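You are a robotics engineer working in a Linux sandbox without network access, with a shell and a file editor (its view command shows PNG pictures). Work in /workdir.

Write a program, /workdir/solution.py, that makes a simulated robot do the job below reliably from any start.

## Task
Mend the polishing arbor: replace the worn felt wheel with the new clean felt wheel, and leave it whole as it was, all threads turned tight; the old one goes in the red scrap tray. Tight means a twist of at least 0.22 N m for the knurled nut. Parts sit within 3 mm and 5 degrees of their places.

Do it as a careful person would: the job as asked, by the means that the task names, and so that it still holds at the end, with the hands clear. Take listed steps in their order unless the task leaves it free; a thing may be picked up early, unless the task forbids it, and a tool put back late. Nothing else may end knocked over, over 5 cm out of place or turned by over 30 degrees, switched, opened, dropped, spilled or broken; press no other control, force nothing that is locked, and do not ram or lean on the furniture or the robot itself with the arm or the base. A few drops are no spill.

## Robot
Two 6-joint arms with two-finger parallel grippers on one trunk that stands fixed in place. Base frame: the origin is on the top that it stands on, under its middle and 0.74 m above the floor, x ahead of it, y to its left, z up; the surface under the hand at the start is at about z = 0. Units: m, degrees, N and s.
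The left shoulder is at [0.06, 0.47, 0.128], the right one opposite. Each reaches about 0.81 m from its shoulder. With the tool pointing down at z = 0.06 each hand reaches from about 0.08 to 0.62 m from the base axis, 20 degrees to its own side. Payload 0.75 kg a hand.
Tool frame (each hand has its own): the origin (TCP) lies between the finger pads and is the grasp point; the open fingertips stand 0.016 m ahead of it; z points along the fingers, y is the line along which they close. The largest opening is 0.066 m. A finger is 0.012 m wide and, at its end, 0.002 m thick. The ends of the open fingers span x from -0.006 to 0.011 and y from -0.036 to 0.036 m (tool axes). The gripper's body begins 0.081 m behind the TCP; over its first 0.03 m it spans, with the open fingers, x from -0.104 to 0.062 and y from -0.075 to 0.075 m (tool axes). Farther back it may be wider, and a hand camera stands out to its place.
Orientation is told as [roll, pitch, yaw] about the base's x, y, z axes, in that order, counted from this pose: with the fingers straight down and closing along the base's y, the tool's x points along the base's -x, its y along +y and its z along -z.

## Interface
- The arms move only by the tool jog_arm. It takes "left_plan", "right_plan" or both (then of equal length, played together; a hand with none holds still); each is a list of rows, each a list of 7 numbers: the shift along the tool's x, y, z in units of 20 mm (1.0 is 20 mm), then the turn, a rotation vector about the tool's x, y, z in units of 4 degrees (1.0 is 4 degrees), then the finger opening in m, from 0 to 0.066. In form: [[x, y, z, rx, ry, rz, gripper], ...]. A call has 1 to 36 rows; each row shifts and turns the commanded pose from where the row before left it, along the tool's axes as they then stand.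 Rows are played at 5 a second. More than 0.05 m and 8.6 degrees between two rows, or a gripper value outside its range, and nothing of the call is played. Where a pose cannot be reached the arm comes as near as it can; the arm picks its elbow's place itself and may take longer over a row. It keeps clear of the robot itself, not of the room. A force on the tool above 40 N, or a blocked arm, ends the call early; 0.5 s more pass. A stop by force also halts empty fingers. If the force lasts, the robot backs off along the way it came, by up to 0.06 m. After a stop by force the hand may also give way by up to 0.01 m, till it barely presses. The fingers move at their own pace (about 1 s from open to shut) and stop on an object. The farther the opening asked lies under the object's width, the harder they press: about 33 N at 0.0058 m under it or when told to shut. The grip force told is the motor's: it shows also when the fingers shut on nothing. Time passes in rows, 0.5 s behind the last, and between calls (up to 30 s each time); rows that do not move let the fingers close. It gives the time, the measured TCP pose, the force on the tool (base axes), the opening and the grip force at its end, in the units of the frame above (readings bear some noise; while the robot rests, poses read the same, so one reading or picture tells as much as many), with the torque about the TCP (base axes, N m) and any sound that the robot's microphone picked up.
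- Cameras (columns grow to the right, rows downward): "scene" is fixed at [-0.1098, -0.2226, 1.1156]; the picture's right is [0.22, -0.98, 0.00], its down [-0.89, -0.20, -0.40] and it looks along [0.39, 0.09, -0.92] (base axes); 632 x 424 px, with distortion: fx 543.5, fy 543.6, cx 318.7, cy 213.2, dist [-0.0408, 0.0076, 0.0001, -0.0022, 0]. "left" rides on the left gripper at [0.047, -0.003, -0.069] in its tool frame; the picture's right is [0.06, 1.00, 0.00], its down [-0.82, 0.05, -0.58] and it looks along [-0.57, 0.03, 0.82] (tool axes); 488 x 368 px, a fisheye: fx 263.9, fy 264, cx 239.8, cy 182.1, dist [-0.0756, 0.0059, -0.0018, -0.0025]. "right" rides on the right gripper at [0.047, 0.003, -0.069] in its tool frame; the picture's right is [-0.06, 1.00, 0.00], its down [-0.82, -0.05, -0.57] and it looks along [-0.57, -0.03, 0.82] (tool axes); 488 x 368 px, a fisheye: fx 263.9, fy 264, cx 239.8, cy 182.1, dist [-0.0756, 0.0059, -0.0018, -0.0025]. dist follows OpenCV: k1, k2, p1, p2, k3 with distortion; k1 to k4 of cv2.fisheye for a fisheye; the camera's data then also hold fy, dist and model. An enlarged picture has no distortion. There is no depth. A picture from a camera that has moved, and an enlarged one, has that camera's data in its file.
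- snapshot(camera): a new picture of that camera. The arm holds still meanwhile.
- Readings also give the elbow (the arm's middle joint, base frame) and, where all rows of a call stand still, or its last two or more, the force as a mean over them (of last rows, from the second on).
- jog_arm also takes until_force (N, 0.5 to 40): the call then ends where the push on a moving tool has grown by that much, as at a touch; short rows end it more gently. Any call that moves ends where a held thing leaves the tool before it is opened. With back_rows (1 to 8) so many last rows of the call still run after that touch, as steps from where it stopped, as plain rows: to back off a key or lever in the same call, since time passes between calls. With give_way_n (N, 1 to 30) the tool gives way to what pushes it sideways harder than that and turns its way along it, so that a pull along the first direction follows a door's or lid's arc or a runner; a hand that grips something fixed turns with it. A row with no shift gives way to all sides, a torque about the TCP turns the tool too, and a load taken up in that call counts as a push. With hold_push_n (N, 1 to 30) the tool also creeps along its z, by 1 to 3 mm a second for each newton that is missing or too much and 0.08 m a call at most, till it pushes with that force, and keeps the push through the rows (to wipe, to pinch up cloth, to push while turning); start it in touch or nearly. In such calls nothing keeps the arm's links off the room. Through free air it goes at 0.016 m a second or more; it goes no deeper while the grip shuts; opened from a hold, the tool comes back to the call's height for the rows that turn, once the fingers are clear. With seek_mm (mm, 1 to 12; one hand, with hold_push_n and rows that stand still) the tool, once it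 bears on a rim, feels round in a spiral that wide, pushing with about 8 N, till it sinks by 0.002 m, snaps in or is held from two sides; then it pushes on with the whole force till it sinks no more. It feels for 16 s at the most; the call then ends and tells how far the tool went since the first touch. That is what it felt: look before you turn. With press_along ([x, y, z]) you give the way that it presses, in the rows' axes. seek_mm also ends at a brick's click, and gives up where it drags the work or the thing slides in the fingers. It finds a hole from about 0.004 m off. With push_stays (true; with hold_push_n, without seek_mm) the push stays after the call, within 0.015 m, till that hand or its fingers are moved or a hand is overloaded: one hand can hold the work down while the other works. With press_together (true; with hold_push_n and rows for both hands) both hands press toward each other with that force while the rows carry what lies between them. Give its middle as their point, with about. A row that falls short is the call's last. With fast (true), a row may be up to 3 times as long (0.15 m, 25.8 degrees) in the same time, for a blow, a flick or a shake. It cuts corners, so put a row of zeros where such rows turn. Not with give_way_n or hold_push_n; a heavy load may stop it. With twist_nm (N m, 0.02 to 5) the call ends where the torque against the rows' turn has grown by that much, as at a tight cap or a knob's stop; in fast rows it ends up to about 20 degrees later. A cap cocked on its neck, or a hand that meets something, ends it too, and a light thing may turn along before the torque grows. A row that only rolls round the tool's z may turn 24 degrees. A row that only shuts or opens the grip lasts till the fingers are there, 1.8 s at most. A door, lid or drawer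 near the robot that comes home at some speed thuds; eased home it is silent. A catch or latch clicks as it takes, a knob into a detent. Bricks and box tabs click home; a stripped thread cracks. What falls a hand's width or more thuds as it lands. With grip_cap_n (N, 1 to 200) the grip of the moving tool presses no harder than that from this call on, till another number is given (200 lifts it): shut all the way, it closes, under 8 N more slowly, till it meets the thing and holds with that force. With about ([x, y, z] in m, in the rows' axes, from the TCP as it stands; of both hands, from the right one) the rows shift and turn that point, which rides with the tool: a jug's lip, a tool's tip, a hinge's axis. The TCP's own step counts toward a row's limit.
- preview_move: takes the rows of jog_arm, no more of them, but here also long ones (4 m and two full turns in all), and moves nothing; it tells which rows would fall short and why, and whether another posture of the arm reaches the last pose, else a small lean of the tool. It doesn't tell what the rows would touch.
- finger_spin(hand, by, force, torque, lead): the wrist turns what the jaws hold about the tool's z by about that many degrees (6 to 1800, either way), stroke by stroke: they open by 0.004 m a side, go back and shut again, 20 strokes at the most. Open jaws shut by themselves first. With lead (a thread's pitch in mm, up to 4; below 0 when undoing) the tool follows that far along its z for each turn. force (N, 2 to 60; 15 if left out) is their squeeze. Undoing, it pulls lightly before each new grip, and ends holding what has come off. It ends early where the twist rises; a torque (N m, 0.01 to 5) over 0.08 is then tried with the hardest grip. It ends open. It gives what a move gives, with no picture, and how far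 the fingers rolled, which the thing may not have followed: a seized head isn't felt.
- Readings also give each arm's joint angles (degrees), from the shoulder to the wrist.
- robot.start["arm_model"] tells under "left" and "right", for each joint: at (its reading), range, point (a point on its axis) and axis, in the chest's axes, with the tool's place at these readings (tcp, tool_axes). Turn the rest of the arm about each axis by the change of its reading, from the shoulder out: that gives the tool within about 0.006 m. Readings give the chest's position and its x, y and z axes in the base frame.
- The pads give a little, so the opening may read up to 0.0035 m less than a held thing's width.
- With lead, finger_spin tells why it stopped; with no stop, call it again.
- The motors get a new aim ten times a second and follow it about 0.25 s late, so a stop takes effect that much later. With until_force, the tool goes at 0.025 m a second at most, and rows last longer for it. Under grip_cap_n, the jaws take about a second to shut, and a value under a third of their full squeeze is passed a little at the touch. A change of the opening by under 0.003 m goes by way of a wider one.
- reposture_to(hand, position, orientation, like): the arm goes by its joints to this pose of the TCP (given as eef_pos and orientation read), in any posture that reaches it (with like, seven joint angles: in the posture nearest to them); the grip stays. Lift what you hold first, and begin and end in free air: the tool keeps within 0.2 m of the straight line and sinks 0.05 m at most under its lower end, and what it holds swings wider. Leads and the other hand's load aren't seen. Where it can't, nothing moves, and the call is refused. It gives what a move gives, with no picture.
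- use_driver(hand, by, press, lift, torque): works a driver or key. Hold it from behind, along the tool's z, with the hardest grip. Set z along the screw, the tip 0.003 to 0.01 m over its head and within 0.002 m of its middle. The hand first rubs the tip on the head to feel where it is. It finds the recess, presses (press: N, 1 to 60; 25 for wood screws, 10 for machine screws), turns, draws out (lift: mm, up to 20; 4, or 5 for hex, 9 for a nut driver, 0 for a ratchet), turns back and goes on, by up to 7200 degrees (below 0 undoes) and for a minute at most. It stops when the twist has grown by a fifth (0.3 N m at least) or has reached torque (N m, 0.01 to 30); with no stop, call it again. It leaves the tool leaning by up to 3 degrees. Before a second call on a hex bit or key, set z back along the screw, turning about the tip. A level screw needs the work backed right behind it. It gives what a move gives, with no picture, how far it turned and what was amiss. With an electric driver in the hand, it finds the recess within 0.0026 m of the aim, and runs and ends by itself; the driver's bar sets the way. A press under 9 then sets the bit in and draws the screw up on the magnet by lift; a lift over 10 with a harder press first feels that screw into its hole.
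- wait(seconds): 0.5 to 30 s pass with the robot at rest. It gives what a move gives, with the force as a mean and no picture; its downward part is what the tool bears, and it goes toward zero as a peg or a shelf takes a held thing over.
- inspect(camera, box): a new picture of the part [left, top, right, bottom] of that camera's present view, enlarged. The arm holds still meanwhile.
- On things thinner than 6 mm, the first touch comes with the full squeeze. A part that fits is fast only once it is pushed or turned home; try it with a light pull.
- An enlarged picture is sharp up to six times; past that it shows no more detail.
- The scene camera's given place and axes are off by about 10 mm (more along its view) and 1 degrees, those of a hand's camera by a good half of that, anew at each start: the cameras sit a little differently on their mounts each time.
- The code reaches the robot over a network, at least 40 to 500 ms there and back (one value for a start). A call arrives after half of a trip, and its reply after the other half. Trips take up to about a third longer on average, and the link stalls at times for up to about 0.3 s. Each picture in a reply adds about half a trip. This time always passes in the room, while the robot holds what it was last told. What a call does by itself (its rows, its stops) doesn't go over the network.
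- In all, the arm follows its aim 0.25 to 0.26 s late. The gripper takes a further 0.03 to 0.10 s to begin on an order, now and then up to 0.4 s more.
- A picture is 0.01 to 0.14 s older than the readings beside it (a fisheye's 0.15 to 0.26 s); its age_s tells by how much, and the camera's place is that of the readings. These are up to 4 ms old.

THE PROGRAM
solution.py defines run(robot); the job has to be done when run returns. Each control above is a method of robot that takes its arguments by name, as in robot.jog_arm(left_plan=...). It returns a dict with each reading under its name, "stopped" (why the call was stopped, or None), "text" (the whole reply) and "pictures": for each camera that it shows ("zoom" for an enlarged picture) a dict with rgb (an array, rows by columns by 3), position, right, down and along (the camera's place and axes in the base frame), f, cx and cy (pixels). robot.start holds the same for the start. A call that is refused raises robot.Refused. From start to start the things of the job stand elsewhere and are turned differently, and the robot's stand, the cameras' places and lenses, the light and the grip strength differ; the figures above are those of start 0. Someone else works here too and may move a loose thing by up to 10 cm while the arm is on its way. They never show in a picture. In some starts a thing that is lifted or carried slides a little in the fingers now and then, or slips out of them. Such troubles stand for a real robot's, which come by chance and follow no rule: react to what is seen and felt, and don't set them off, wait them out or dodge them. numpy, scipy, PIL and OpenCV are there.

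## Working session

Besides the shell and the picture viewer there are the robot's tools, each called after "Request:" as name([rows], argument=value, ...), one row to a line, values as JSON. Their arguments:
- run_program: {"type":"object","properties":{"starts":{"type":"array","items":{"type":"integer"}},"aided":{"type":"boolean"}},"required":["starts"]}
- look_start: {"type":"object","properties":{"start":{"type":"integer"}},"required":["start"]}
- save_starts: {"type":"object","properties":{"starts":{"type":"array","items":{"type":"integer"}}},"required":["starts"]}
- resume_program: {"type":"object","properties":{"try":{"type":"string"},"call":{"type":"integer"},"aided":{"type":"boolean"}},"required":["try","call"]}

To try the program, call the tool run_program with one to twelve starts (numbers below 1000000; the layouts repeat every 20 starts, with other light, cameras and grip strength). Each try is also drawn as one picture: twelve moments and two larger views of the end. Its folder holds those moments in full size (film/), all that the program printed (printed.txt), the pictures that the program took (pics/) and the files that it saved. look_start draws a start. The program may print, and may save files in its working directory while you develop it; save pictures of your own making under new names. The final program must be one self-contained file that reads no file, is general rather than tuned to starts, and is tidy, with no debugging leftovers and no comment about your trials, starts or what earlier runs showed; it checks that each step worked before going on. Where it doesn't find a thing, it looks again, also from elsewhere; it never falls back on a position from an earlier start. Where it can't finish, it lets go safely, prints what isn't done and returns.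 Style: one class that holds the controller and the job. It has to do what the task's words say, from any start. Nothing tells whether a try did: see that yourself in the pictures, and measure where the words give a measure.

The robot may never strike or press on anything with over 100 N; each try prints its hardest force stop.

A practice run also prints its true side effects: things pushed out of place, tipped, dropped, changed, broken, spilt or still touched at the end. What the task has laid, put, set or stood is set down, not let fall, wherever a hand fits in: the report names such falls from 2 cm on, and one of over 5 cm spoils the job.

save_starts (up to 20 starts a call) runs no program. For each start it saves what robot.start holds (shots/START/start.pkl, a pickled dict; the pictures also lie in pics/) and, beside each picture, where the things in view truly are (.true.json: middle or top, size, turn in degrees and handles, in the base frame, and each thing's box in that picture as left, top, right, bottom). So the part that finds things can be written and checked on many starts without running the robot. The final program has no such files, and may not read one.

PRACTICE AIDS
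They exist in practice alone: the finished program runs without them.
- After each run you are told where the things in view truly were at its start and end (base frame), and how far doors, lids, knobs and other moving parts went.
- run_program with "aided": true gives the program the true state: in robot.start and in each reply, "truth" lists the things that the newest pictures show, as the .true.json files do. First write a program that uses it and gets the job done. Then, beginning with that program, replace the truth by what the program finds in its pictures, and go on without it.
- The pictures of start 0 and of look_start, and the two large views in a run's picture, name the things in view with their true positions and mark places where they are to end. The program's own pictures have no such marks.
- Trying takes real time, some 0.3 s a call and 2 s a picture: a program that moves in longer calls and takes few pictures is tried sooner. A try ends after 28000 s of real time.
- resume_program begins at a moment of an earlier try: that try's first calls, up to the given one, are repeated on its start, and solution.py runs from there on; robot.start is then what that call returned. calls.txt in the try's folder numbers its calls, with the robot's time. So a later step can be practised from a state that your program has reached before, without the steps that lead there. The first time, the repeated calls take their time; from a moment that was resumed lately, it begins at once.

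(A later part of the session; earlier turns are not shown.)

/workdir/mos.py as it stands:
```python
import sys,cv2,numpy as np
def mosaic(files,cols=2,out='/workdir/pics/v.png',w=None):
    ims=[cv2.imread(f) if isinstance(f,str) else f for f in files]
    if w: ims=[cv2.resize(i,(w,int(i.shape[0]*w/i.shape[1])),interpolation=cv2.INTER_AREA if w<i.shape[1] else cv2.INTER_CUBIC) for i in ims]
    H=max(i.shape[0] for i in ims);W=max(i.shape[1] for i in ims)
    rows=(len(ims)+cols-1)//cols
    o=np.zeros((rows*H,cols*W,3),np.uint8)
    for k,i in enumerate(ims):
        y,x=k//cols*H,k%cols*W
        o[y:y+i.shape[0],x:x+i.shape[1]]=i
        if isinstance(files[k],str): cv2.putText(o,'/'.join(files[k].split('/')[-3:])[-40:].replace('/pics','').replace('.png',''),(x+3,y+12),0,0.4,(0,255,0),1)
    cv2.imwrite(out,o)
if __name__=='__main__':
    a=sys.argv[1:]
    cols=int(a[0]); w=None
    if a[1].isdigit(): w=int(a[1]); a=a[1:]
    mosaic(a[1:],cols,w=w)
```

Request:
run_program(starts=[205,217,218,224,230,235,251,277,278,284,285,289])

```text
start 205: the program ran to its end; ended at 725 s after 383 calls; force stops 0; side effects: none; picture: runs/037_start205/film.png
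truly, at the start (base frame, m): clean felt wheel middle [0.23, 0.154, 0.022], turned -129.0 degrees; knurled nut middle [0.205, -0.03, 0.126], turned -90.0 degrees; worn felt wheel middle [0.205, -0.03, 0.095], turned -90.0 degrees; felt scrap top [0.21, -0.26, 0.004], turned -93.0 degrees; leaflet middle [0.46, 0.096, 0.133], turned -80.0 degrees; red scrap tray middle [0.21, -0.26, 0.015], turned -93.0 degrees
truly, at the end (base frame, m): clean felt wheel middle [0.205, -0.03, 0.095], turned -90.0 degrees; knurled nut middle [0.205, -0.03, 0.126], turned 158.0 degrees; worn felt wheel middle [0.211, -0.257, 0.026], turned -106.0 degrees; felt scrap top [0.21, -0.26, 0.004], turned -93.0 degrees; red scrap tray middle [0.21, -0.26, 0.015], turned -93.0 degrees; leaflet middle [0.46, 0.096, 0.133], turned -80.0 degrees
Setback: the clean wheel slipped out of the fingers.
Done: the clean wheel is on, its nut is tight, and the worn wheel is in the tray.

start 217: the program ran to its end; ended at 658 s after 392 calls; force stops 0; side effects: none; picture: runs/037_start217/film.png
truly, at the start (base frame, m): clean felt wheel middle [0.174, 0.263, 0.022], turned 39.0 degrees; knurled nut middle [0.255, 0.02, 0.126], turned -90.0 degrees; worn felt wheel middle [0.255, 0.02, 0.095], turned -90.0 degrees; felt scrap top [0.26, -0.21, 0.004], turned -93.0 degrees; red scrap tray middle [0.26, -0.21, 0.015], turned -93.0 degrees; leaflet middle [0.558, -0.056, 0.133], turned -100.0 degrees
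truly, at the end (base frame, m): clean felt wheel middle [0.255, 0.02, 0.095], turned 90.0 degrees; knurled nut middle [0.255, 0.02, 0.126], turned 143.0 degrees; worn felt wheel middle [0.26, -0.205, 0.026], turned -103.0 degrees; felt scrap top [0.26, -0.209, 0.004], turned -93.0 degrees; red scrap tray middle [0.26, -0.209, 0.015], turned -93.0 degrees
Setback: the nut does not sit square in the fingers.
Done: the clean wheel is on, its nut is tight, and the worn wheel is in the tray.

start 218: the program ran to its end; ended at 542 s after 338 calls; force stops 0; side effects: none; picture: runs/037_start218/film.png
truly, at the start (base frame, m): clean felt wheel middle [0.188, 0.249, 0.022], turned 4.0 degrees; knurled nut middle [0.255, 0.02, 0.126], turned -90.0 degrees; worn felt wheel middle [0.255, 0.02, 0.095], turned -90.0 degrees; felt scrap top [0.26, -0.21, 0.004], turned -93.0 degrees; leaflet middle [0.539, 0.118, 0.133], turned -83.0 degrees; red scrap tray middle [0.26, -0.21, 0.015], turned -93.0 degrees
truly, at the end (base frame, m): clean felt wheel middle [0.255, 0.02, 0.095], turned -90.0 degrees; knurled nut middle [0.255, 0.02, 0.126], turned 146.0 degrees; worn felt wheel middle [0.261, -0.21, 0.026], turned -107.0 degrees; felt scrap top [0.261, -0.209, 0.004], turned -93.0 degrees; red scrap tray middle [0.261, -0.209, 0.015], turned -93.0 degrees; leaflet middle [0.539, 0.118, 0.133], turned -83.0 degrees
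Done: the clean wheel is on, its nut is tight, and the worn wheel is in the tray.

start 224: the program ran to its end; ended at 717 s after 436 calls; force stops 0; side effects: none; picture: runs/037_start224/film.png
truly, at the start (base frame, m): clean felt wheel middle [0.318, 0.204, 0.022], turned -82.0 degrees; knurled nut middle [0.305, 0.02, 0.126], turned -90.0 degrees; worn felt wheel middle [0.305, 0.02, 0.095], turned -90.0 degrees; felt scrap top [0.31, -0.21, 0.004], turned -93.0 degrees; red scrap tray middle [0.31, -0.21, 0.015], turned -93.0 degrees; leaflet middle [0.567, 0.08, 0.133], turned -91.0 degrees
truly, at the end (base frame, m): clean felt wheel middle [0.305, 0.02, 0.095], turned -91.0 degrees; knurled nut middle [0.305, 0.02, 0.126], turned 134.0 degrees; worn felt wheel middle [0.311, -0.204, 0.026], turned -103.0 degrees; felt scrap top [0.311, -0.209, 0.004], turned -93.0 degrees; red scrap tray middle [0.311, -0.209, 0.015], turned -93.0 degrees
Setback: the worn wheel slipped out of the fingers.
Setback: the nut slipped out of the fingers.
Setback: the nut does not sit square in the fingers.
Setback: the nut slipped out of the fingers.
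Done: the clean wheel is on, its nut is tight, and the worn wheel is in the tray.

start 230: the program ran to its end; ended at 564 s after 362 calls; force stops 0; side effects: none; picture: runs/037_start230/film.png
truly, at the start (base frame, m): clean felt wheel middle [0.282, 0.21, 0.022], turned 117.0 degrees; knurled nut middle [0.255, -0.03, 0.126], turned -90.0 degrees; worn felt wheel middle [0.255, -0.03, 0.095], turned -90.0 degrees; felt scrap top [0.26, -0.26, 0.004], turned -93.0 degrees; red scrap tray middle [0.26, -0.26, 0.015], turned -93.0 degrees; leaflet middle [0.555, 0.012, 0.133], turned -84.0 degrees
truly, at the end (base frame, m): clean felt wheel middle [0.255, -0.03, 0.095], turned 89.0 degrees; knurled nut middle [0.255, -0.03, 0.126], turned 154.0 degrees; worn felt wheel middle [0.261, -0.26, 0.026], turned -110.0 degrees; felt scrap top [0.26, -0.26, 0.004], turned -93.0 degrees; red scrap tray middle [0.26, -0.26, 0.015], turned -93.0 degrees
Done: the clean wheel is on, its nut is tight, and the worn wheel is in the tray.

start 235: the program ran to its end; ended at 606 s after 353 calls; force stops 0; side effects: none; picture: runs/037_start235/film.png
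truly, at the start (base frame, m): clean felt wheel middle [0.106, 0.135, 0.022], turned -170.0 degrees; knurled nut middle [0.205, -0.03, 0.126], turned -90.0 degrees; worn felt wheel middle [0.205, -0.03, 0.095], turned -90.0 degrees; felt scrap top [0.21, -0.26, 0.004], turned -93.0 degrees; leaflet middle [0.481, 0.013, 0.133], turned -99.0 degrees; red scrap tray middle [0.21, -0.26, 0.015], turned -93.0 degrees
truly, at the end (base frame, m): clean felt wheel middle [0.205, -0.03, 0.095], turned -90.0 degrees; knurled nut middle [0.205, -0.03, 0.126], turned 156.0 degrees; worn felt wheel middle [0.211, -0.262, 0.026], turned -110.0 degrees; felt scrap top [0.21, -0.26, 0.004], turned -93.0 degrees; red scrap tray middle [0.21, -0.26, 0.015], turned -93.0 degrees
Done: the clean wheel is on, its nut is tight, and the worn wheel is in the tray.

start 251: the program ran to its end; ended at 687 s after 357 calls; force stops 0; side effects: none; picture: runs/037_start251/film.png
truly, at the start (base frame, m): clean felt wheel middle [0.185, 0.279, 0.022], turned 170.0 degrees; knurled nut middle [0.205, 0.07, 0.126], turned -90.0 degrees; worn felt wheel middle [0.205, 0.07, 0.095], turned -90.0 degrees; felt scrap top [0.21, -0.16, 0.004], turned -93.0 degrees; leaflet middle [0.487, 0.118, 0.133], turned -93.0 degrees; red scrap tray middle [0.21, -0.16, 0.015], turned -93.0 degrees
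truly, at the end (base frame, m): clean felt wheel middle [0.205, 0.07, 0.095], turned 90.0 degrees; knurled nut middle [0.205, 0.07, 0.126], turned 169.0 degrees; worn felt wheel middle [0.212, -0.156, 0.026], turned -101.0 degrees; felt scrap top [0.211, -0.159, 0.004], turned -93.0 degrees; red scrap tray middle [0.211, -0.159, 0.015], turned -93.0 degrees; leaflet middle [0.487, 0.118, 0.133], turned -93.0 degrees
Done: the clean wheel is on, its nut is tight, and the worn wheel is in the tray.

start 277: the program ran to its end; ended at 620 s after 349 calls; force stops 0; side effects: none; picture: runs/037_start277/film.png
truly, at the start (base frame, m): clean felt wheel middle [0.174, 0.263, 0.022], turned 39.0 degrees; knurled nut middle [0.255, 0.02, 0.126], turned -90.0 degrees; worn felt wheel middle [0.255, 0.02, 0.095], turned -90.0 degrees; felt scrap top [0.26, -0.21, 0.004], turned -93.0 degrees; red scrap tray middle [0.26, -0.21, 0.015], turned -93.0 degrees; leaflet middle [0.558, -0.056, 0.133], turned -100.0 degrees
truly, at the end (base frame, m): clean felt wheel middle [0.255, 0.02, 0.095], turned 90.0 degrees; knurled nut middle [0.255, 0.02, 0.126], turned 142.0 degrees; worn felt wheel middle [0.26, -0.204, 0.026], turned -103.0 degrees; felt scrap top [0.26, -0.209, 0.004], turned -93.0 degrees; red scrap tray middle [0.26, -0.209, 0.015], turned -93.0 degrees
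Done: the clean wheel is on, its nut is tight, and the worn wheel is in the tray.

start 278: the program ran to its end; ended at 521 s after 338 calls; force stops 0; side effects: none; picture: runs/037_start278/film.png
truly, at the start (base frame, m): clean felt wheel middle [0.188, 0.249, 0.022], turned 4.0 degrees; knurled nut middle [0.255, 0.02, 0.126], turned -90.0 degrees; worn felt wheel middle [0.255, 0.02, 0.095], turned -90.0 degrees; felt scrap top [0.26, -0.21, 0.004], turned -93.0 degrees; leaflet middle [0.539, 0.118, 0.133], turned -83.0 degrees; red scrap tray middle [0.26, -0.21, 0.015], turned -93.0 degrees
truly, at the end (base frame, m): clean felt wheel middle [0.255, 0.02, 0.095], turned -90.0 degrees; knurled nut middle [0.255, 0.02, 0.126], turned 163.0 degrees; worn felt wheel middle [0.261, -0.209, 0.026], turned -107.0 degrees; felt scrap top [0.261, -0.209, 0.004], turned -93.0 degrees; red scrap tray middle [0.261, -0.209, 0.015], turned -93.0 degrees; leaflet middle [0.539, 0.118, 0.133], turned -83.0 degrees
Done: the clean wheel is on, its nut is tight, and the worn wheel is in the tray.

start 284: the program ran to its end; ended at 535 s after 342 calls; force stops 0; side effects: none; picture: runs/037_start284/film.png
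truly, at the start (base frame, m): clean felt wheel middle [0.318, 0.204, 0.022], turned -82.0 degrees; knurled nut middle [0.305, 0.02, 0.126], turned -90.0 degrees; worn felt wheel middle [0.305, 0.02, 0.095], turned -90.0 degrees; felt scrap top [0.31, -0.21, 0.004], turned -93.0 degrees; red scrap tray middle [0.31, -0.21, 0.015], turned -93.0 degrees; leaflet middle [0.567, 0.08, 0.133], turned -91.0 degrees
truly, at the end (base frame, m): clean felt wheel middle [0.305, 0.02, 0.095], turned -90.0 degrees; knurled nut middle [0.305, 0.02, 0.126], turned 147.0 degrees; worn felt wheel middle [0.312, -0.205, 0.026], turned -105.0 degrees; felt scrap top [0.311, -0.208, 0.004], turned -93.0 degrees; red scrap tray middle [0.311, -0.208, 0.015], turned -93.0 degrees
Done: the clean wheel is on, its nut is tight, and the worn wheel is in the tray.

start 285: the program ran to its end; ended at 556 s after 380 calls; force stops 1, the hardest at 40 N; side effects: none; picture: runs/037_start285/film.png
truly, at the start (base frame, m): clean felt wheel middle [0.23, 0.154, 0.022], turned -129.0 degrees; knurled nut middle [0.205, -0.03, 0.126], turned -90.0 degrees; worn felt wheel middle [0.205, -0.03, 0.095], turned -90.0 degrees; felt scrap top [0.21, -0.26, 0.004], turned -93.0 degrees; leaflet middle [0.46, 0.096, 0.133], turned -80.0 degrees; red scrap tray middle [0.21, -0.26, 0.015], turned -93.0 degrees
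truly, at the end (base frame, m): clean felt wheel middle [0.205, -0.03, 0.095], turned -91.0 degrees; knurled nut middle [0.205, -0.03, 0.126], turned 161.0 degrees; worn felt wheel middle [0.21, -0.258, 0.026], turned -106.0 degrees; felt scrap top [0.211, -0.259, 0.004], turned -93.0 degrees; red scrap tray middle [0.211, -0.259, 0.015], turned -93.0 degrees; leaflet middle [0.46, 0.096, 0.133], turned -80.0 degrees
Done: the clean wheel is on, its nut is tight, and the worn wheel is in the tray.

start 289: the program ran to its end; ended at 620 s after 363 calls; force stops 0; side effects: none; picture: runs/037_start289/film.png
truly, at the start (base frame, m): clean felt wheel middle [0.338, 0.172, 0.022], turned -17.0 degrees; knurled nut middle [0.305, 0.02, 0.126], turned -90.0 degrees; worn felt wheel middle [0.305, 0.02, 0.095], turned -90.0 degrees; felt scrap top [0.31, -0.21, 0.004], turned -93.0 degrees; red scrap tray middle [0.31, -0.21, 0.015], turned -93.0 degrees; leaflet middle [0.559, 0.044, 0.133], turned -87.0 degrees
truly, at the end (base frame, m): clean felt wheel middle [0.305, 0.02, 0.095], turned -92.0 degrees; knurled nut middle [0.305, 0.02, 0.126], turned 149.0 degrees; worn felt wheel middle [0.317, -0.212, 0.026], turned -108.0 degrees; felt scrap top [0.311, -0.209, 0.004], turned -93.0 degrees; red scrap tray middle [0.311, -0.209, 0.015], turned -93.0 degrees
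Done: the clean wheel is on, its nut is tight, and the worn wheel is in the tray.
```

```bash
cd /workdir; cp -r dev /workdir/dev_good3; R=runs/037_start285; n=$(grep -n 'passed its limit' $R/log.txt | head -1 | cut -d: -f1); sed -n "$((n-22)),$((n+10))p" $R/log.txt | grep -v '   fit\|CREEP' | cut -c1-230; echo; grep -h -B3 'does not sit square' runs/037_start217/log.txt runs/037_start224/log.txt | cut -c1-200; grep -h 'HOLD.*nut' runs/037_*/log.txt | cut -c1-120
```

```text
#278 374s jog_ar r 7  [203.4 -30.  181.4] [-1.8, -1.0, -144.7] F [4.9, 14.4, 2.3] M 0.02 g 0.0399 32.8 
HOLD True nut mm  -0.5   0.5   0.2 deg   0.1  -0.3  -1.0 pos [ 1.5 -0.  20.4]
#293 387s jog_ar r 1  [202.4 -31.  147.7] [-2.0, -0.8, -144.0] F [0.2, -0.7, -2.9] M -0.02 g 0.0399 33.3 stopped in row 1 (right hand): the force on the tool passed its limit at 40 N (the readings are from after the stop); the com
LOWER nut 3.0/2 2.6/4 -0.2/-3
NOTE nut [203.2 -31.4 127. ] tilt 0.0 yaw 0.2 stack 
#294 394s jog_ar r 36 {'twist_nm': 0.15} [202.6 -31.1 146.6] [-1.4, 1.4, -71.7] F [1.0, 1.1, -3.2] M 0.04 g 0.0399 32.2 
NOTE nut [203.2 -31.4 125.6] tilt 0.0 yaw 0.2 stack 
PULL False 3.0/-27 2.9/1
#298 398s jog_ar r 3  [201.9 -32.  150.1] [-1.6, 1.4, -71.6] F [0.8, 4.6, -3.0] M 0.02 g 0.0554 0.0 
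#299 402s jog_ar r 14  [201.5 -30.5 151.3] [-2.2, -0.8, -144.6] F [2.0, 6.5, -2.1] M -0.05 g 0.0554 0.1 

   fit v261 0.47 boss:0.08 face:0.94 fill 0.97 moved mm   0.0   0.0  -0.0 deg   0.0  -0.0   0.1
   fit v261 0.45 boss:0.07 face:0.93 fill 0.97 moved mm   0.0   0.0  -0.0 deg   0.1  -0.0  -0.3
HOLD True nut mm   1.2   0.5   2.6 deg   0.0   3.6   0.3 pos [ 1.4  0.2 22.2]
Setback: the nut does not sit square in the fingers.
--
   fit v304 0.50 boss:0.15 face:0.92 fill 0.98 moved mm   0.0   0.0  -0.0 deg   0.0  -0.0  -0.5
   fit v304 0.49 boss:0.12 face:0.94 fill 0.98 moved mm  -0.0  -0.0   0.0 deg   0.1   0.0  -0.3
HOLD True nut mm   0.5  -0.7   2.1 deg   0.1   2.8   0.4 pos [ 1.6  0.2 21.5]
Setback: the nut does not sit square in the fingers.
HOLD True nut mm   0.2   0.2  -0.1 deg  -0.1   0.4   0.1 pos [ 0.2  0.1 19.5]
HOLD True nut mm  -0.2   0.0  -0.0 deg  -0.1  -0.2  -2.5 pos [ 1.   0.1 19.7]
HOLD True nut mm   0.1  -0.1   1.6 deg   0.3   2.0  -1.3 pos [ 1.3  0.2 21.3]
HOLD True nut mm   1.2   0.5   2.6 deg   0.0   3.6   0.3 pos [ 1.4  0.2 22.2]
HOLD True nut mm   0.5  -0.0   3.0 deg   0.1   3.0  -0.4 pos [ 1.9  0.2 25.2]
HOLD True nut mm  -0.3  -0.4  -0.0 deg   0.0   0.1  -0.5 pos [ 1.1  0.1 19.9]
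HOLD True nut mm  -0.1  -0.2   0.2 deg   0.4   0.3   0.5 pos [-0.1  0.1 20.6]
HOLD True nut mm  -0.6   0.9   0.1 deg   0.0  -0.1   0.2 pos [ 1.7  0.1 19.8]
HOLD True nut mm  -1.8  -0.4   4.2 deg   0.5   0.1  -0.5 pos [-1.3  0.1 25.6]
HOLD True nut mm   0.5  -0.7   2.1 deg   0.1   2.8   0.4 pos [ 1.6  0.2 21.5]
HOLD True nut mm  -0.1  -0.0   0.0 deg   0.0   0.1   0.6 pos [ 1.5  0.2 21.5]
HOLD True nut mm   0.2  -0.0   0.1 deg   0.1  -0.0  -0.4 pos [ 1.6  0.1 19.8]
HOLD True nut mm   0.1   0.3  -0.2 deg   0.1   0.3   0.9 pos [ 0.5 -0.1 19.3]
HOLD True nut mm  -0.3  -0.3  -0.2 deg   0.1  -0.3  -1.9 pos [ 1.3  0.  20.5]
HOLD True nut mm  -0.4  -0.1   1.3 deg   0.0   1.8  -0.2 pos [-1.  -0.1 21.3]
HOLD True nut mm  -0.0  -0.5   0.4 deg   0.2  -0.2  -0.8 pos [ 1.  -0.1 20.5]
HOLD True nut mm   0.1  -0.1  -0.2 deg   0.1  -0.4   0.3 pos [-0.   0.2 19.6]
HOLD True nut mm  -0.0  -0.2  -0.2 deg  -0.1   0.1   0.7 pos [ 0.4  0.  19.2]
HOLD True nut mm   0.2   0.0  -0.2 deg   0.1   0.0  -0.2 pos [-0.8 -0.  20.3]
HOLD True nut mm   0.3   0.1   0.0 deg   0.2  -0.0  -0.3 pos [ 0.7 -0.  19.4]
HOLD True nut mm   0.2   0.4  -0.2 deg  -0.1  -0.1  -0.0 pos [ 0.8  0.2 20.2]
HOLD True nut mm  -0.2   0.1  -0.1 deg  -0.0  -0.0  -0.9 pos [ 0.5  0.2 19.5]
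HOLD True nut mm   0.0  -0.2  -0.1 deg   0.4   0.1   0.2 pos [-1.   0.  19.7]
HOLD True nut mm   0.2   0.1  -0.3 deg   0.1  -0.2  -1.0 pos [ 1.   0.1 20.3]
HOLD True nut mm   0.2   0.0   0.0 deg   0.0   0.1   0.3 pos [-0.1 -0.  19.6]
HOLD True nut mm  -0.5   0.5   0.2 deg   0.1  -0.3  -1.0 pos [ 1.5 -0.  20.4]
HOLD True nut mm  -0.0  -0.4  -0.3 deg   0.4  -0.2  -0.7 pos [ 1.   0.2 19.8]
HOLD True nut mm   0.1   0.6  -0.1 deg   0.2  -0.1  -0.4 pos [ 0.7  0.1 20. ]
```

```bash
cd /workdir && for d in runs/0[12]*_start* runs/037*; do n=$(grep -c 'slipped out' $d/printed.txt 2>/dev/null); m=$(grep -c 'square' $d/printed.txt 2>/dev/null); if [ "${n:-0}" != 0 ] || [ "${m:-0}" != 0 ]; then echo -n "${d#runs/}:$n/$m "; fi; done; echo; du -sh runs; df -h /workdir | tail -1
```

```text
020_start1:2/0 020_start2:1/0 021_start0:0/1 021_start1:4/0 021_start9:3/0 023_start101:1/0 023_start102:1/0 023_start117:0/1 023_start118:1/0 025_start123:1/0 025_start125:1/2 025_start128:3/2 025_start130:3/1 028_start130:1/0 037_start205:1/0 037_start217:0/1 037_start224:3/1 
14G	runs
/dev/vda        252G   15G   67G  19% /
```

Request:
run_program(starts=[1,2,9,101,102,118,123,125,128,130,205,224])

```text
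start 1: the program ran to its end; ended at 577 s after 320 calls; force stops 0; side effects: none; picture: runs/038_start1/film.png
truly, at the start (base frame, m): clean felt wheel middle [0.343, 0.282, 0.022], turned 26.0 degrees; knurled nut middle [0.255, 0.07, 0.126], turned -90.0 degrees; worn felt wheel middle [0.255, 0.07, 0.095], turned -90.0 degrees; felt scrap top [0.26, -0.16, 0.004], turned -93.0 degrees; red scrap tray middle [0.26, -0.16, 0.015], turned -93.0 degrees; leaflet middle [0.549, 0.107, 0.133], turned -89.0 degrees
truly, at the end (base frame, m): clean felt wheel middle [0.255, 0.07, 0.095], turned -90.0 degrees; knurled nut middle [0.255, 0.07, 0.126], turned 147.0 degrees; worn felt wheel middle [0.262, -0.158, 0.026], turned -102.0 degrees; felt scrap top [0.261, -0.159, 0.004], turned -93.0 degrees; red scrap tray middle [0.261, -0.159, 0.015], turned -93.0 degrees
Done: the clean wheel is on, its nut is tight, and the worn wheel is in the tray.

start 2: the program ran to its end; ended at 748 s after 405 calls; force stops 0; side effects: none; picture: runs/038_start2/film.png
truly, at the start (base frame, m): clean felt wheel middle [0.218, 0.199, 0.022], turned -32.0 degrees; knurled nut middle [0.305, -0.03, 0.126], turned -90.0 degrees; worn felt wheel middle [0.305, -0.03, 0.095], turned -90.0 degrees; felt scrap top [0.31, -0.26, 0.004], turned -93.0 degrees; red scrap tray middle [0.31, -0.26, 0.015], turned -93.0 degrees; leaflet middle [0.578, -0.105, 0.133], turned -83.0 degrees
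truly, at the end (base frame, m): clean felt wheel middle [0.305, -0.03, 0.095], turned -91.0 degrees; knurled nut middle [0.305, -0.03, 0.126], turned 149.0 degrees; worn felt wheel middle [0.312, -0.257, 0.026], turned -108.0 degrees; felt scrap top [0.311, -0.259, 0.004], turned -93.0 degrees; red scrap tray middle [0.311, -0.259, 0.015], turned -93.0 degrees
Setback: the worn wheel slipped out of the fingers.
Setback: the nut does not sit square in the fingers.
Done: the clean wheel is on, its nut is tight, and the worn wheel is in the tray.

start 9: the program ran to its end; ended at 645 s after 407 calls; force stops 0; side effects: none; picture: runs/038_start9/film.png
truly, at the start (base frame, m): clean felt wheel middle [0.338, 0.172, 0.022], turned -17.0 degrees; knurled nut middle [0.305, 0.02, 0.126], turned -90.0 degrees; worn felt wheel middle [0.305, 0.02, 0.095], turned -90.0 degrees; felt scrap top [0.31, -0.21, 0.004], turned -93.0 degrees; red scrap tray middle [0.31, -0.21, 0.015], turned -93.0 degrees; leaflet middle [0.559, 0.044, 0.133], turned -87.0 degrees
truly, at the end (base frame, m): clean felt wheel middle [0.305, 0.02, 0.095], turned -91.0 degrees; knurled nut middle [0.305, 0.02, 0.126], turned 140.0 degrees; worn felt wheel middle [0.314, -0.208, 0.026], turned -107.0 degrees; felt scrap top [0.311, -0.209, 0.004], turned -93.0 degrees; red scrap tray middle [0.311, -0.209, 0.015], turned -93.0 degrees
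Setback: the nut slipped out of the fingers.
Setback: the nut slipped out of the fingers.
Done: the clean wheel is on, its nut is tight, and the worn wheel is in the tray.

start 101: the program ran to its end; ended at 613 s after 406 calls; force stops 0; side effects: none; picture: runs/038_start101/film.png
truly, at the start (base frame, m): clean felt wheel middle [0.343, 0.282, 0.022], turned 26.0 degrees; knurled nut middle [0.255, 0.07, 0.126], turned -90.0 degrees; worn felt wheel middle [0.255, 0.07, 0.095], turned -90.0 degrees; felt scrap top [0.26, -0.16, 0.004], turned -93.0 degrees; red scrap tray middle [0.26, -0.16, 0.015], turned -93.0 degrees; leaflet middle [0.549, 0.107, 0.133], turned -89.0 degrees
truly, at the end (base frame, m): clean felt wheel middle [0.255, 0.07, 0.095], turned -91.0 degrees; knurled nut middle [0.255, 0.07, 0.126], turned 145.0 degrees; worn felt wheel middle [0.261, -0.158, 0.026], turned -127.0 degrees; felt scrap top [0.26, -0.16, 0.004], turned -93.0 degrees; red scrap tray middle [0.26, -0.16, 0.015], turned -93.0 degrees
Setback: the nut slipped out of the fingers.
Setback: the worn wheel slipped out of the fingers.
Setback: the worn wheel slipped out of the fingers.
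Setback: the worn wheel slipped out of the fingers.
Done: the clean wheel is on, its nut is tight, and the worn wheel is in the tray.

start 102: the program ran to its end; ended at 528 s after 348 calls; force stops 0; side effects: none; picture: runs/038_start102/film.png
truly, at the start (base frame, m): clean felt wheel middle [0.218, 0.199, 0.022], turned -32.0 degrees; knurled nut middle [0.305, -0.03, 0.126], turned -90.0 degrees; worn felt wheel middle [0.305, -0.03, 0.095], turned -90.0 degrees; felt scrap top [0.31, -0.26, 0.004], turned -93.0 degrees; red scrap tray middle [0.31, -0.26, 0.015], turned -93.0 degrees; leaflet middle [0.578, -0.105, 0.133], turned -83.0 degrees
truly, at the end (base frame, m): clean felt wheel middle [0.305, -0.03, 0.095], turned -91.0 degrees; knurled nut middle [0.305, -0.03, 0.126], turned 153.0 degrees; worn felt wheel middle [0.312, -0.257, 0.026], turned -110.0 degrees; felt scrap top [0.311, -0.259, 0.004], turned -93.0 degrees; red scrap tray middle [0.311, -0.259, 0.015], turned -93.0 degrees
Done: the clean wheel is on, its nut is tight, and the worn wheel is in the tray.

start 118: the program ran to its end; ended at 595 s after 345 calls; force stops 0; side effects: none; picture: runs/038_start118/film.png
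truly, at the start (base frame, m): clean felt wheel middle [0.188, 0.249, 0.022], turned 4.0 degrees; knurled nut middle [0.255, 0.02, 0.126], turned -90.0 degrees; worn felt wheel middle [0.255, 0.02, 0.095], turned -90.0 degrees; felt scrap top [0.26, -0.21, 0.004], turned -93.0 degrees; leaflet middle [0.539, 0.118, 0.133], turned -83.0 degrees; red scrap tray middle [0.26, -0.21, 0.015], turned -93.0 degrees
truly, at the end (base frame, m): clean felt wheel middle [0.255, 0.02, 0.095], turned -89.0 degrees; knurled nut middle [0.255, 0.02, 0.126], turned 142.0 degrees; worn felt wheel middle [0.265, -0.214, 0.026], turned -107.0 degrees; felt scrap top [0.261, -0.209, 0.004], turned -93.0 degrees; red scrap tray middle [0.261, -0.209, 0.015], turned -93.0 degrees; leaflet middle [0.539, 0.118, 0.133], turned -83.0 degrees
Done: the clean wheel is on, its nut is tight, and the worn wheel is in the tray.

start 123: the program ran to its end; ended at 511 s after 334 calls; force stops 0; side effects: none; picture: runs/038_start123/film.png
truly, at the start (base frame, m): clean felt wheel middle [0.392, 0.153, 0.022], turned -141.0 degrees; knurled nut middle [0.305, 0.02, 0.126], turned -90.0 degrees; worn felt wheel middle [0.305, 0.02, 0.095], turned -90.0 degrees; felt scrap top [0.31, -0.21, 0.004], turned -93.0 degrees; red scrap tray middle [0.31, -0.21, 0.015], turned -93.0 degrees; leaflet middle [0.603, -0.027, 0.133], turned -91.0 degrees
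truly, at the end (base frame, m): clean felt wheel middle [0.305, 0.02, 0.095], turned -91.0 degrees; knurled nut middle [0.305, 0.02, 0.126], turned 125.0 degrees; worn felt wheel middle [0.311, -0.208, 0.026], turned -108.0 degrees; felt scrap top [0.311, -0.209, 0.004], turned -93.0 degrees; red scrap tray middle [0.311, -0.209, 0.015], turned -93.0 degrees
Done: the clean wheel is on, its nut is tight, and the worn wheel is in the tray.

start 125: the program ran to its end; ended at 771 s after 544 calls; force stops 3, the hardest at 57 N; side effects: none; picture: runs/038_start125/film.png
truly, at the start (base frame, m): clean felt wheel middle [0.23, 0.154, 0.022], turned -129.0 degrees; knurled nut middle [0.205, -0.03, 0.126], turned -90.0 degrees; worn felt wheel middle [0.205, -0.03, 0.095], turned -90.0 degrees; felt scrap top [0.21, -0.26, 0.004], turned -93.0 degrees; leaflet middle [0.46, 0.096, 0.133], turned -80.0 degrees; red scrap tray middle [0.21, -0.26, 0.015], turned -93.0 degrees
truly, at the end (base frame, m): clean felt wheel middle [0.205, -0.03, 0.095], turned -91.0 degrees; knurled nut middle [0.205, -0.03, 0.126], turned -45.0 degrees; worn felt wheel middle [0.233, -0.239, 0.026], turned -110.0 degrees; felt scrap top [0.239, -0.241, 0.004], turned -98.0 degrees; red scrap tray middle [0.239, -0.241, 0.015], turned -98.0 degrees; leaflet middle [0.46, 0.096, 0.133], turned -80.0 degrees
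Setback: the nut does not sit square in the fingers.
Setback: the nut slipped out of the fingers.
Setback: the hand met something on its way.
Setback: the hand met something on its way.
Setback: the hand met something on its way.
Setback: the nut does not sit square in the fingers.
Setback: the nut does not sit square in the fingers.
Done: the clean wheel is on, its nut is tight, and the worn wheel is in the tray.

start 128: the program ran to its end; ended at 577 s after 380 calls; force stops 0; side effects: none; picture: runs/038_start128/film.png
truly, at the start (base frame, m): clean felt wheel middle [0.356, 0.221, 0.022], turned -49.0 degrees; knurled nut middle [0.305, 0.02, 0.126], turned -90.0 degrees; worn felt wheel middle [0.305, 0.02, 0.095], turned -90.0 degrees; felt scrap top [0.31, -0.21, 0.004], turned -93.0 degrees; red scrap tray middle [0.31, -0.21, 0.015], turned -93.0 degrees; leaflet middle [0.599, 0.102, 0.133], turned -90.0 degrees
truly, at the end (base frame, m): clean felt wheel middle [0.305, 0.02, 0.095], turned -91.0 degrees; knurled nut middle [0.305, 0.02, 0.126], turned 150.0 degrees; worn felt wheel middle [0.311, -0.21, 0.026], turned -108.0 degrees; felt scrap top [0.31, -0.209, 0.004], turned -93.0 degrees; red scrap tray middle [0.31, -0.209, 0.015], turned -93.0 degrees
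Setback: the nut slipped out of the fingers.
Done: the clean wheel is on, its nut is tight, and the worn wheel is in the tray.

start 130: the program ran to its end; ended at 534 s after 334 calls; force stops 0; side effects: none; picture: runs/038_start130/film.png
truly, at the start (base frame, m): clean felt wheel middle [0.282, 0.21, 0.022], turned 117.0 degrees; knurled nut middle [0.255, -0.03, 0.126], turned -90.0 degrees; worn felt wheel middle [0.255, -0.03, 0.095], turned -90.0 degrees; felt scrap top [0.26, -0.26, 0.004], turned -93.0 degrees; red scrap tray middle [0.26, -0.26, 0.015], turned -93.0 degrees; leaflet middle [0.555, 0.012, 0.133], turned -84.0 degrees
truly, at the end (base frame, m): clean felt wheel middle [0.255, -0.03, 0.095], turned 89.0 degrees; knurled nut middle [0.255, -0.03, 0.126], turned 158.0 degrees; worn felt wheel middle [0.262, -0.258, 0.026], turned -108.0 degrees; felt scrap top [0.26, -0.26, 0.004], turned -93.0 degrees; red scrap tray middle [0.26, -0.26, 0.015], turned -93.0 degrees
Done: the clean wheel is on, its nut is tight, and the worn wheel is in the tray.

start 205: the program ran to its end; ended at 370 s after 191 calls; force stops 0; side effects: none; picture: runs/038_start205/film.png
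truly, at the start (base frame, m): clean felt wheel middle [0.23, 0.154, 0.022], turned -129.0 degrees; knurled nut middle [0.205, -0.03, 0.126], turned -90.0 degrees; worn felt wheel middle [0.205, -0.03, 0.095], turned -90.0 degrees; felt scrap top [0.21, -0.26, 0.004], turned -93.0 degrees; leaflet middle [0.46, 0.096, 0.133], turned -80.0 degrees; red scrap tray middle [0.21, -0.26, 0.015], turned -93.0 degrees
truly, at the end (base frame, m): clean felt wheel middle [0.23, 0.154, 0.022], turned -129.0 degrees; knurled nut middle [0.183, -0.059, 0.117], turned 107.0 degrees; worn felt wheel middle [0.205, -0.03, 0.095], turned -90.0 degrees; felt scrap top [0.21, -0.26, 0.004], turned -93.0 degrees; red scrap tray middle [0.21, -0.26, 0.015], turned -93.0 degrees; leaflet middle [0.46, 0.096, 0.133], turned -80.0 degrees
Setback: the nut slipped out of the fingers.
Stopped: the nut is nowhere to be seen. Not done: take off the nut; put the worn wheel in the tray; mount the clean wheel; put on the nut and tighten it.
The hands could not be cleared: the nut is nowhere to be seen.

start 224: the program ran to its end; ended at 587 s after 349 calls; force stops 0; side effects: none; picture: runs/038_start224/film.png
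truly, at the start (base frame, m): clean felt wheel middle [0.318, 0.204, 0.022], turned -82.0 degrees; knurled nut middle [0.305, 0.02, 0.126], turned -90.0 degrees; worn felt wheel middle [0.305, 0.02, 0.095], turned -90.0 degrees; felt scrap top [0.31, -0.21, 0.004], turned -93.0 degrees; red scrap tray middle [0.31, -0.21, 0.015], turned -93.0 degrees; leaflet middle [0.567, 0.08, 0.133], turned -91.0 degrees
truly, at the end (base frame, m): clean felt wheel middle [0.305, 0.02, 0.095], turned -90.0 degrees; knurled nut middle [0.305, 0.02, 0.126], turned 146.0 degrees; worn felt wheel middle [0.311, -0.204, 0.026], turned -104.0 degrees; felt scrap top [0.311, -0.209, 0.004], turned -93.0 degrees; red scrap tray middle [0.311, -0.209, 0.015], turned -93.0 degrees
Done: the clean wheel is on, its nut is tight, and the worn wheel is in the tray.
```

```bash
cd /workdir && R=runs/038_start205; n=$(grep -n 'Setback' $R/log.txt | head -1 | cut -d: -f1); sed -n "$((n-5)),$((n+60))p" $R/log.txt | grep -v 'CREEP' | cut -c1-170 | awk '/   fit/{v=$2; if(!(v in b)||$3>b[v]){b[v]=$3;l[v]=$0}; if(v!=p&&p!="")print l[p]; p=v; next}{if(p!="")print l[p]; p=""; print}'; ls $R/v*.png | sed 's#.*/##' | tr '\n' ' '
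```

```text
#98 200s jog_ar r 14  [202.4 -32.9 150. ] [-1.6, -1.3, -144.1] F [0.1, -0.8, -3.5] M 0.0 g 0.0404 32.8 
NOTE nut [203.  -31.2 128.1] tilt 0.4 yaw -1.5 stack 
PULL True 3.7/-7 9.4/-7
#101 204s jog_ar r 3  [201.3 -35.4 181. ] [-0.8, -2.4, -144.3] F [0.0, -0.1, -6.8] M 0.02 g 0.0404 32.1 
#102 206s jog_ar r 7  [201.7 -35.1 184.7] [1.2, -1.9, 154.7] F [-0.8, -3.8, -2.5] M 0.0 g 0.0002 25.2 stopped in row 5 (right hand): the held thing left the tool; the com
Setback: the nut slipped out of the fingers.
RECOVER
== saved recover102 at call 102
#104 209s jog_ar r 3  [201.5 -33.6 184.8] [0.7, -2.3, 154.8] F [1.4, 3.8, -1.2] M -0.01 g 0.0659 0.1 
#105 211s jog_ar r 5  [201.8 -34.9 224.4] [0.4, -2.6, 155.0] F [-2.7, -8.6, -5.3] M -0.01 g 0.0659 0.0 
   fit v107 0.41 hole:0.28 face:0.45 fill 0.12 moved mm   2.8  -2.2 -11.2 deg -10.3   3.6  -2.2
   fit v108 0.23 hole:0.05 face:0.28 fill 0.64 moved mm   7.3  -7.0  22.4 deg  -2.0  -3.7 -32.7
   fit v109 0.31 hole:0.19 face:0.36 fill 0.71 moved mm   9.4  -3.1  26.5 deg -16.5 -20.6   0.5
   fit v108 0.23 hole:0.05 face:0.28 fill 0.64 moved mm   7.3  -7.0  22.4 deg  -2.0  -3.7 -32.7
   fit v110 0.23 hole:0.42 face:0.08 fill 0.77 moved mm  -4.5  -1.1   1.1 deg   0.7  -1.8 -30.8
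   fit v108 0.50 hole:0.31 face:0.57 fill 0.59 moved mm  -7.1 -13.7  23.1 deg  -0.8   8.2  -2.2
   fit v111 0.54 hole:0.17 face:0.71 fill 0.66 moved mm   4.6  -4.0   7.7 deg  12.9  -8.3  -0.4
v004_left.png v005_right.png v006_scene.png v007_scene.png v008_scene.png v009_scene.png v010_scene.png v013_left.png v017_right.png v018_right.png v021_scene.png v024_right.png v027_right.png v030_right.png v034_right.png v043_right.png v051_right.png v059_right.png v067_right.png v075_right.png v085_right.png v095_right.png v107_right.png v108_right.png v109_right.png v110_right.png v111_right.png v112_right.png v113_right.png v114_right.png v115_right.png v116_right.png v117_right.png v120_right.png v121_right.png v122_right.png v123_right.png v124_right.png v125_right.png v126_right.png v127_right.png v128_right.png v129_right.png v130_right.png v133_scene.png v134_scene.png v137_left.png v138_left.png v142_right.png v143_right.png v147_left.png v151_right.png v152_right.png v155_scene.png v156_scene.png v161_right.png v162_right.png v165_right.png v166_right.png v169_scene.png v170_scene.png v173_left.png v174_left.png v178_right.png v182_left.png v186_right.png v187_right.png v190_scene.png v191_scene.png 
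```

```bash
cd /workdir && R=runs/038_start125; n=$(grep -n 'slipped' $R/log.txt | head -1 | cut -d: -f1); m=$(grep -n 'met something' $R/log.txt | tail -1 | cut -d: -f1); sed -n "$((n-5)),$((m+160))p" $R/log.txt | grep -v 'CREEP\|   fit' | cut -c1-175 | head -70
```

```text
NOTE nut [  79.4 -181.4   -0.3] tilt 1.3 yaw 150.9  
#297 390s jog_ar r 3  [  79.5 -181.1   18.8] [1.6, -0.2, 86.9] F [-1.0, -0.9, 1.4] M -0.01 g 0.0402 33.3 
#298 393s jog_ar r 12  [  78.1 -183.    85.9] [1.7, 0.8, 86.8] F [0.7, 0.4, -7.5] M -0.02 g 0.0402 33.5 
#299 396s jog_ar r 6  [  75.8 -183.8  185.3] [1.9, 1.4, 87.0] F [-0.5, -0.9, -1.0] M -0.02 g 0.0002 25.3 stopped in row 6 (right hand): the held thing left the tool; the comma
Setback: the nut slipped out of the fingers.
RECOVER
== saved recover299 at call 299
#301 398s jog_ar r 3  [  72.5 -182.8  185.1] [2.9, 1.2, 87.4] F [-0.8, -1.5, 0.1] M -0.04 g 0.0657 0.1 
#302 400s jog_ar r 5  [  69.3 -183.2  219.6] [3.8, 1.8, 88.1] F [-0.6, 1.1, -5.5] M -0.01 g 0.0657 0.0 
NOTE nut [ 109.  -216.    -2.8] tilt 3.7 yaw 6.6  
#307 406s jog_ar r 3  [ 107.  -214.2  192.2] [-0.1, 0.6, 79.9] F [0.9, 7.5, 4.0] M 0.0 g 0.0657 0.2 
#308 408s jog_ar r 6  [ 108.9 -213.2   87.5] [-0.8, 0.3, 79.8] F [0.0, 1.2, 4.0] M -0.05 g 0.0657 0.0 
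NOTE nut [ 109.4 -212.2   -1.5] tilt 1.5 yaw 7.3  
#311 412s jog_ar r 2  [ 108.9 -210.6   49.8] [1.6, 0.2, 80.0] F [0.5, 1.3, 4.3] M 0.04 g 0.0657 0.0 
NOTE nut [ 110.2 -211.3   -1.1] tilt 1.3 yaw 5.9  
#314 416s jog_ar r 2  [ 113.4 -201.1   46.4] [1.2, -2.8, 79.8] F [-0.6, 0.6, 2.2] M 0.15 g 0.0657 0.3 stopped in row 2 (right hand): the force on the tool passed its limit at 
Setback: the hand met something on its way.
RECOVER
== saved recover314 at call 314
#315 416s jog_ar r 2  [ 109.8 -214.4   83.9] [1.5, 0.9, 78.7] F [0.0, 0.4, -5.5] M 0.0 g 0.0657 0.0 
NOTE nut [ 109.6 -211.5   -1.7] tilt 1.3 yaw 5.3  
#318 420s jog_ar r 2  [ 110.1 -209.8   50.6] [1.8, 0.1, 79.4] F [-0.2, 1.5, 3.7] M 0.05 g 0.0657 0.1 
NOTE nut [ 110.2 -211.2   -0.8] tilt 1.2 yaw 5.2  
#321 425s jog_ar r 2  [ 113.2 -202.7   46.4] [1.3, -2.2, 78.8] F [-1.1, -2.0, 5.1] M 0.0 g 0.0655 0.1 stopped in row 2 (right hand): the force on the tool passed its limit at 
Setback: the hand met something on its way.
RECOVER
== saved recover321 at call 321
#322 426s jog_ar r 2  [ 110.4 -212.3   87.1] [1.3, -0.2, 80.6] F [0.2, 0.1, -5.8] M -0.02 g 0.0656 0.0 
NOTE nut [ 109.6 -211.9   -1.4] tilt 1.4 yaw 5.0  
#325 429s jog_ar r 2  [ 110.4 -209.6   50.5] [1.6, -0.3, 79.9] F [-1.0, 1.9, 4.4] M 0.08 g 0.0656 0.2 
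NOTE nut [ 110.1 -211.2   -0.8] tilt 1.3 yaw 5.3  
#328 433s jog_ar r 2  [ 113.8 -201.3   46.4] [1.1, -2.8, 79.6] F [0.7, 2.0, 2.2] M 0.12 g 0.0656 0.1 stopped in row 2 (right hand): the force on the tool passed its limit at 4
Setback: the hand met something on its way.
RECOVER
== saved recover328 at call 328
#329 434s jog_ar r 2  [ 110.2 -212.    87. ] [1.6, 0.3, 78.9] F [-0.7, 0.5, -5.3] M 0.02 g 0.0656 0.1 
NOTE nut [ 109.7 -211.8   -1.2] tilt 1.5 yaw 5.2  
#332 438s jog_ar r 2  [ 110.6 -209.5   50.6] [1.5, 0.1, 79.2] F [1.2, 1.2, 4.2] M 0.06 g 0.0656 0.1 
NOTE nut [ 110.3 -211.3   -1.1] tilt 1.4 yaw 6.3  
#335 442s jog_ar r 2  [ 109.4 -208.6   20.4] [1.4, -0.3, 80.1] F [-1.5, 2.0, 5.8] M 0.03 g 0.0653 0.1 
NOTE nut [ 110.7 -210.9   -0.8] tilt 1.3 yaw 5.3  
#346 453s jog_ar r 3  [ 110.9 -210.2   19.3] [1.2, -0.3, 79.8] F [-0.2, -1.9, -0.6] M 0.05 g 0.0409 32.9 
#347 456s jog_ar r 12  [ 111.5 -211.    87.1] [1.2, 0.0, 79.8] F [0.5, 0.5, -6.4] M -0.06 g 0.0409 32.7 
#348 458s jog_ar r 6  [ 111.6 -210.7  186.8] [1.3, 0.3, 79.9] F [-0.3, 0.8, -6.8] M -0.02 g 0.0409 32.8 
#349 460s jog_ar r 10  [204.2 -31.4 187.5] [2.3, -0.5, 72.6] F [-4.3, -11.8, -5.3] M 0.03 g 0.0402 30.8 
#353 465s jog_ar r 7  [203.5 -29.7 181.5] [-2.6, -0.8, -144.0] F [3.1, 7.8, 0.5] M 0.01 g 0.0402 30.7 
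HOLD True nut mm   0.1   0.1   2.8 deg   0.1   3.6   0.9 pos [ 1.3 -0.  22.8]
Setback: the nut does not sit square in the fingers.
RECOVER
== saved recover357 at call 357
#358 471s jog_ar r 2  [204.1 -31.4 185.8] [-1.9, -0.8, -143.0] F [-0.5, -2.1, -7.3] M -0.01 g 0.0402 30.7 
#359 476s jog_ar r 26  [  79.8 -180.1  193.1] [2.0, -5.7, 86.8] F [1.9, 7.5, 1.6] M 0.04 g 0.0402 30.9 
#360 478s jog_ar r 6  [  78.9 -181.5   94.2] [2.1, -5.4, 86.2] F [0.5, 0.8, 3.4] M 0.03 g 0.0402 31.2 
HOLD True nut mm   0.7   0.0   2.9 deg   0.2   3.3  -0.5 pos [ 1.9 -0.  25.7]
#364 482s jog_ar r 3  [  78.8 -182.4   42.7] [2.3, -8.3, 86.5] F [-0.2, 2.0, 2.8] M 0.06 g 0.0402 31.0 
LOWER nut 13.3/3 10.9/3 8.0/2 4.9/3 2.8/3 0.0/8 -0.5/18
NOTE nut [  80.  -179.4   -0.4] tilt 0.3 yaw 11.8  
#373 491s jog_ar r 3  [  80.2 -179.9   25.5] [2.4, -8.9, 86.3] F [-0.3, -1.6, -0.5] M 0.05 g 0.0657 0.0 
#374 492s jog_ar r 5  [  79.6 -182.1   62.8] [2.5, -8.3, 86.5] F [-0.5, 0.6, -5.9] M -0.04 g 0.0657 0.0 
NOTE nut [  79.7 -178.9   -0.9] tilt 1.2 yaw 12.0  
#377 496s jog_ar r 2  [  80.7 -178.9   88.9] [1.8, -0.8, 86.6] F [0.7, -6.5, -1.2] M -0.02 g 0.0657 0.1 
NOTE nut [  78.5 -179.7   -1.6] tilt 1.3 yaw 12.7  
#380 500s jog_ar r 2  [  79.5 -176.4   51.9] [1.5, -0.6, 86.5] F [1.7, 2.0, 4.0] M 0.06 g 0.0657 0.1 
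NOTE nut [  78.9 -179.    -0.7] tilt 1.4 yaw 12.9  
#383 504s jog_ar r 2  [  78.5 -176.8   20.7] [1.4, -0.2, 86.8] F [0.3, 0.8, 3.0] M 0.04 g 0.0657 0.0 
NOTE nut [  79.1 -178.8   -0.5] tilt 1.3 yaw 14.0  
#388 509s jog_ar r 3  [  79.4 -177.8   19.3] [1.5, -0.2, 86.6] F [-0.2, 7.2, -0.1] M -0.02 g 0.04 32.3 
```

```bash
cd /workdir && R=runs/038_start205; python3 mos.py 4 320 $R/v107_right.png $R/v108_right.png $R/v111_right.png $R/v120_right.png $R/v121_right.png $R/v133_scene.png $R/v134_scene.png $R/v142_right.png runs/038_start125/v304_right.png runs/038_start125/v305_right.png runs/038_start125/v306_right.png runs/038_start125/v313_right.png
```

```text
(no output)
```

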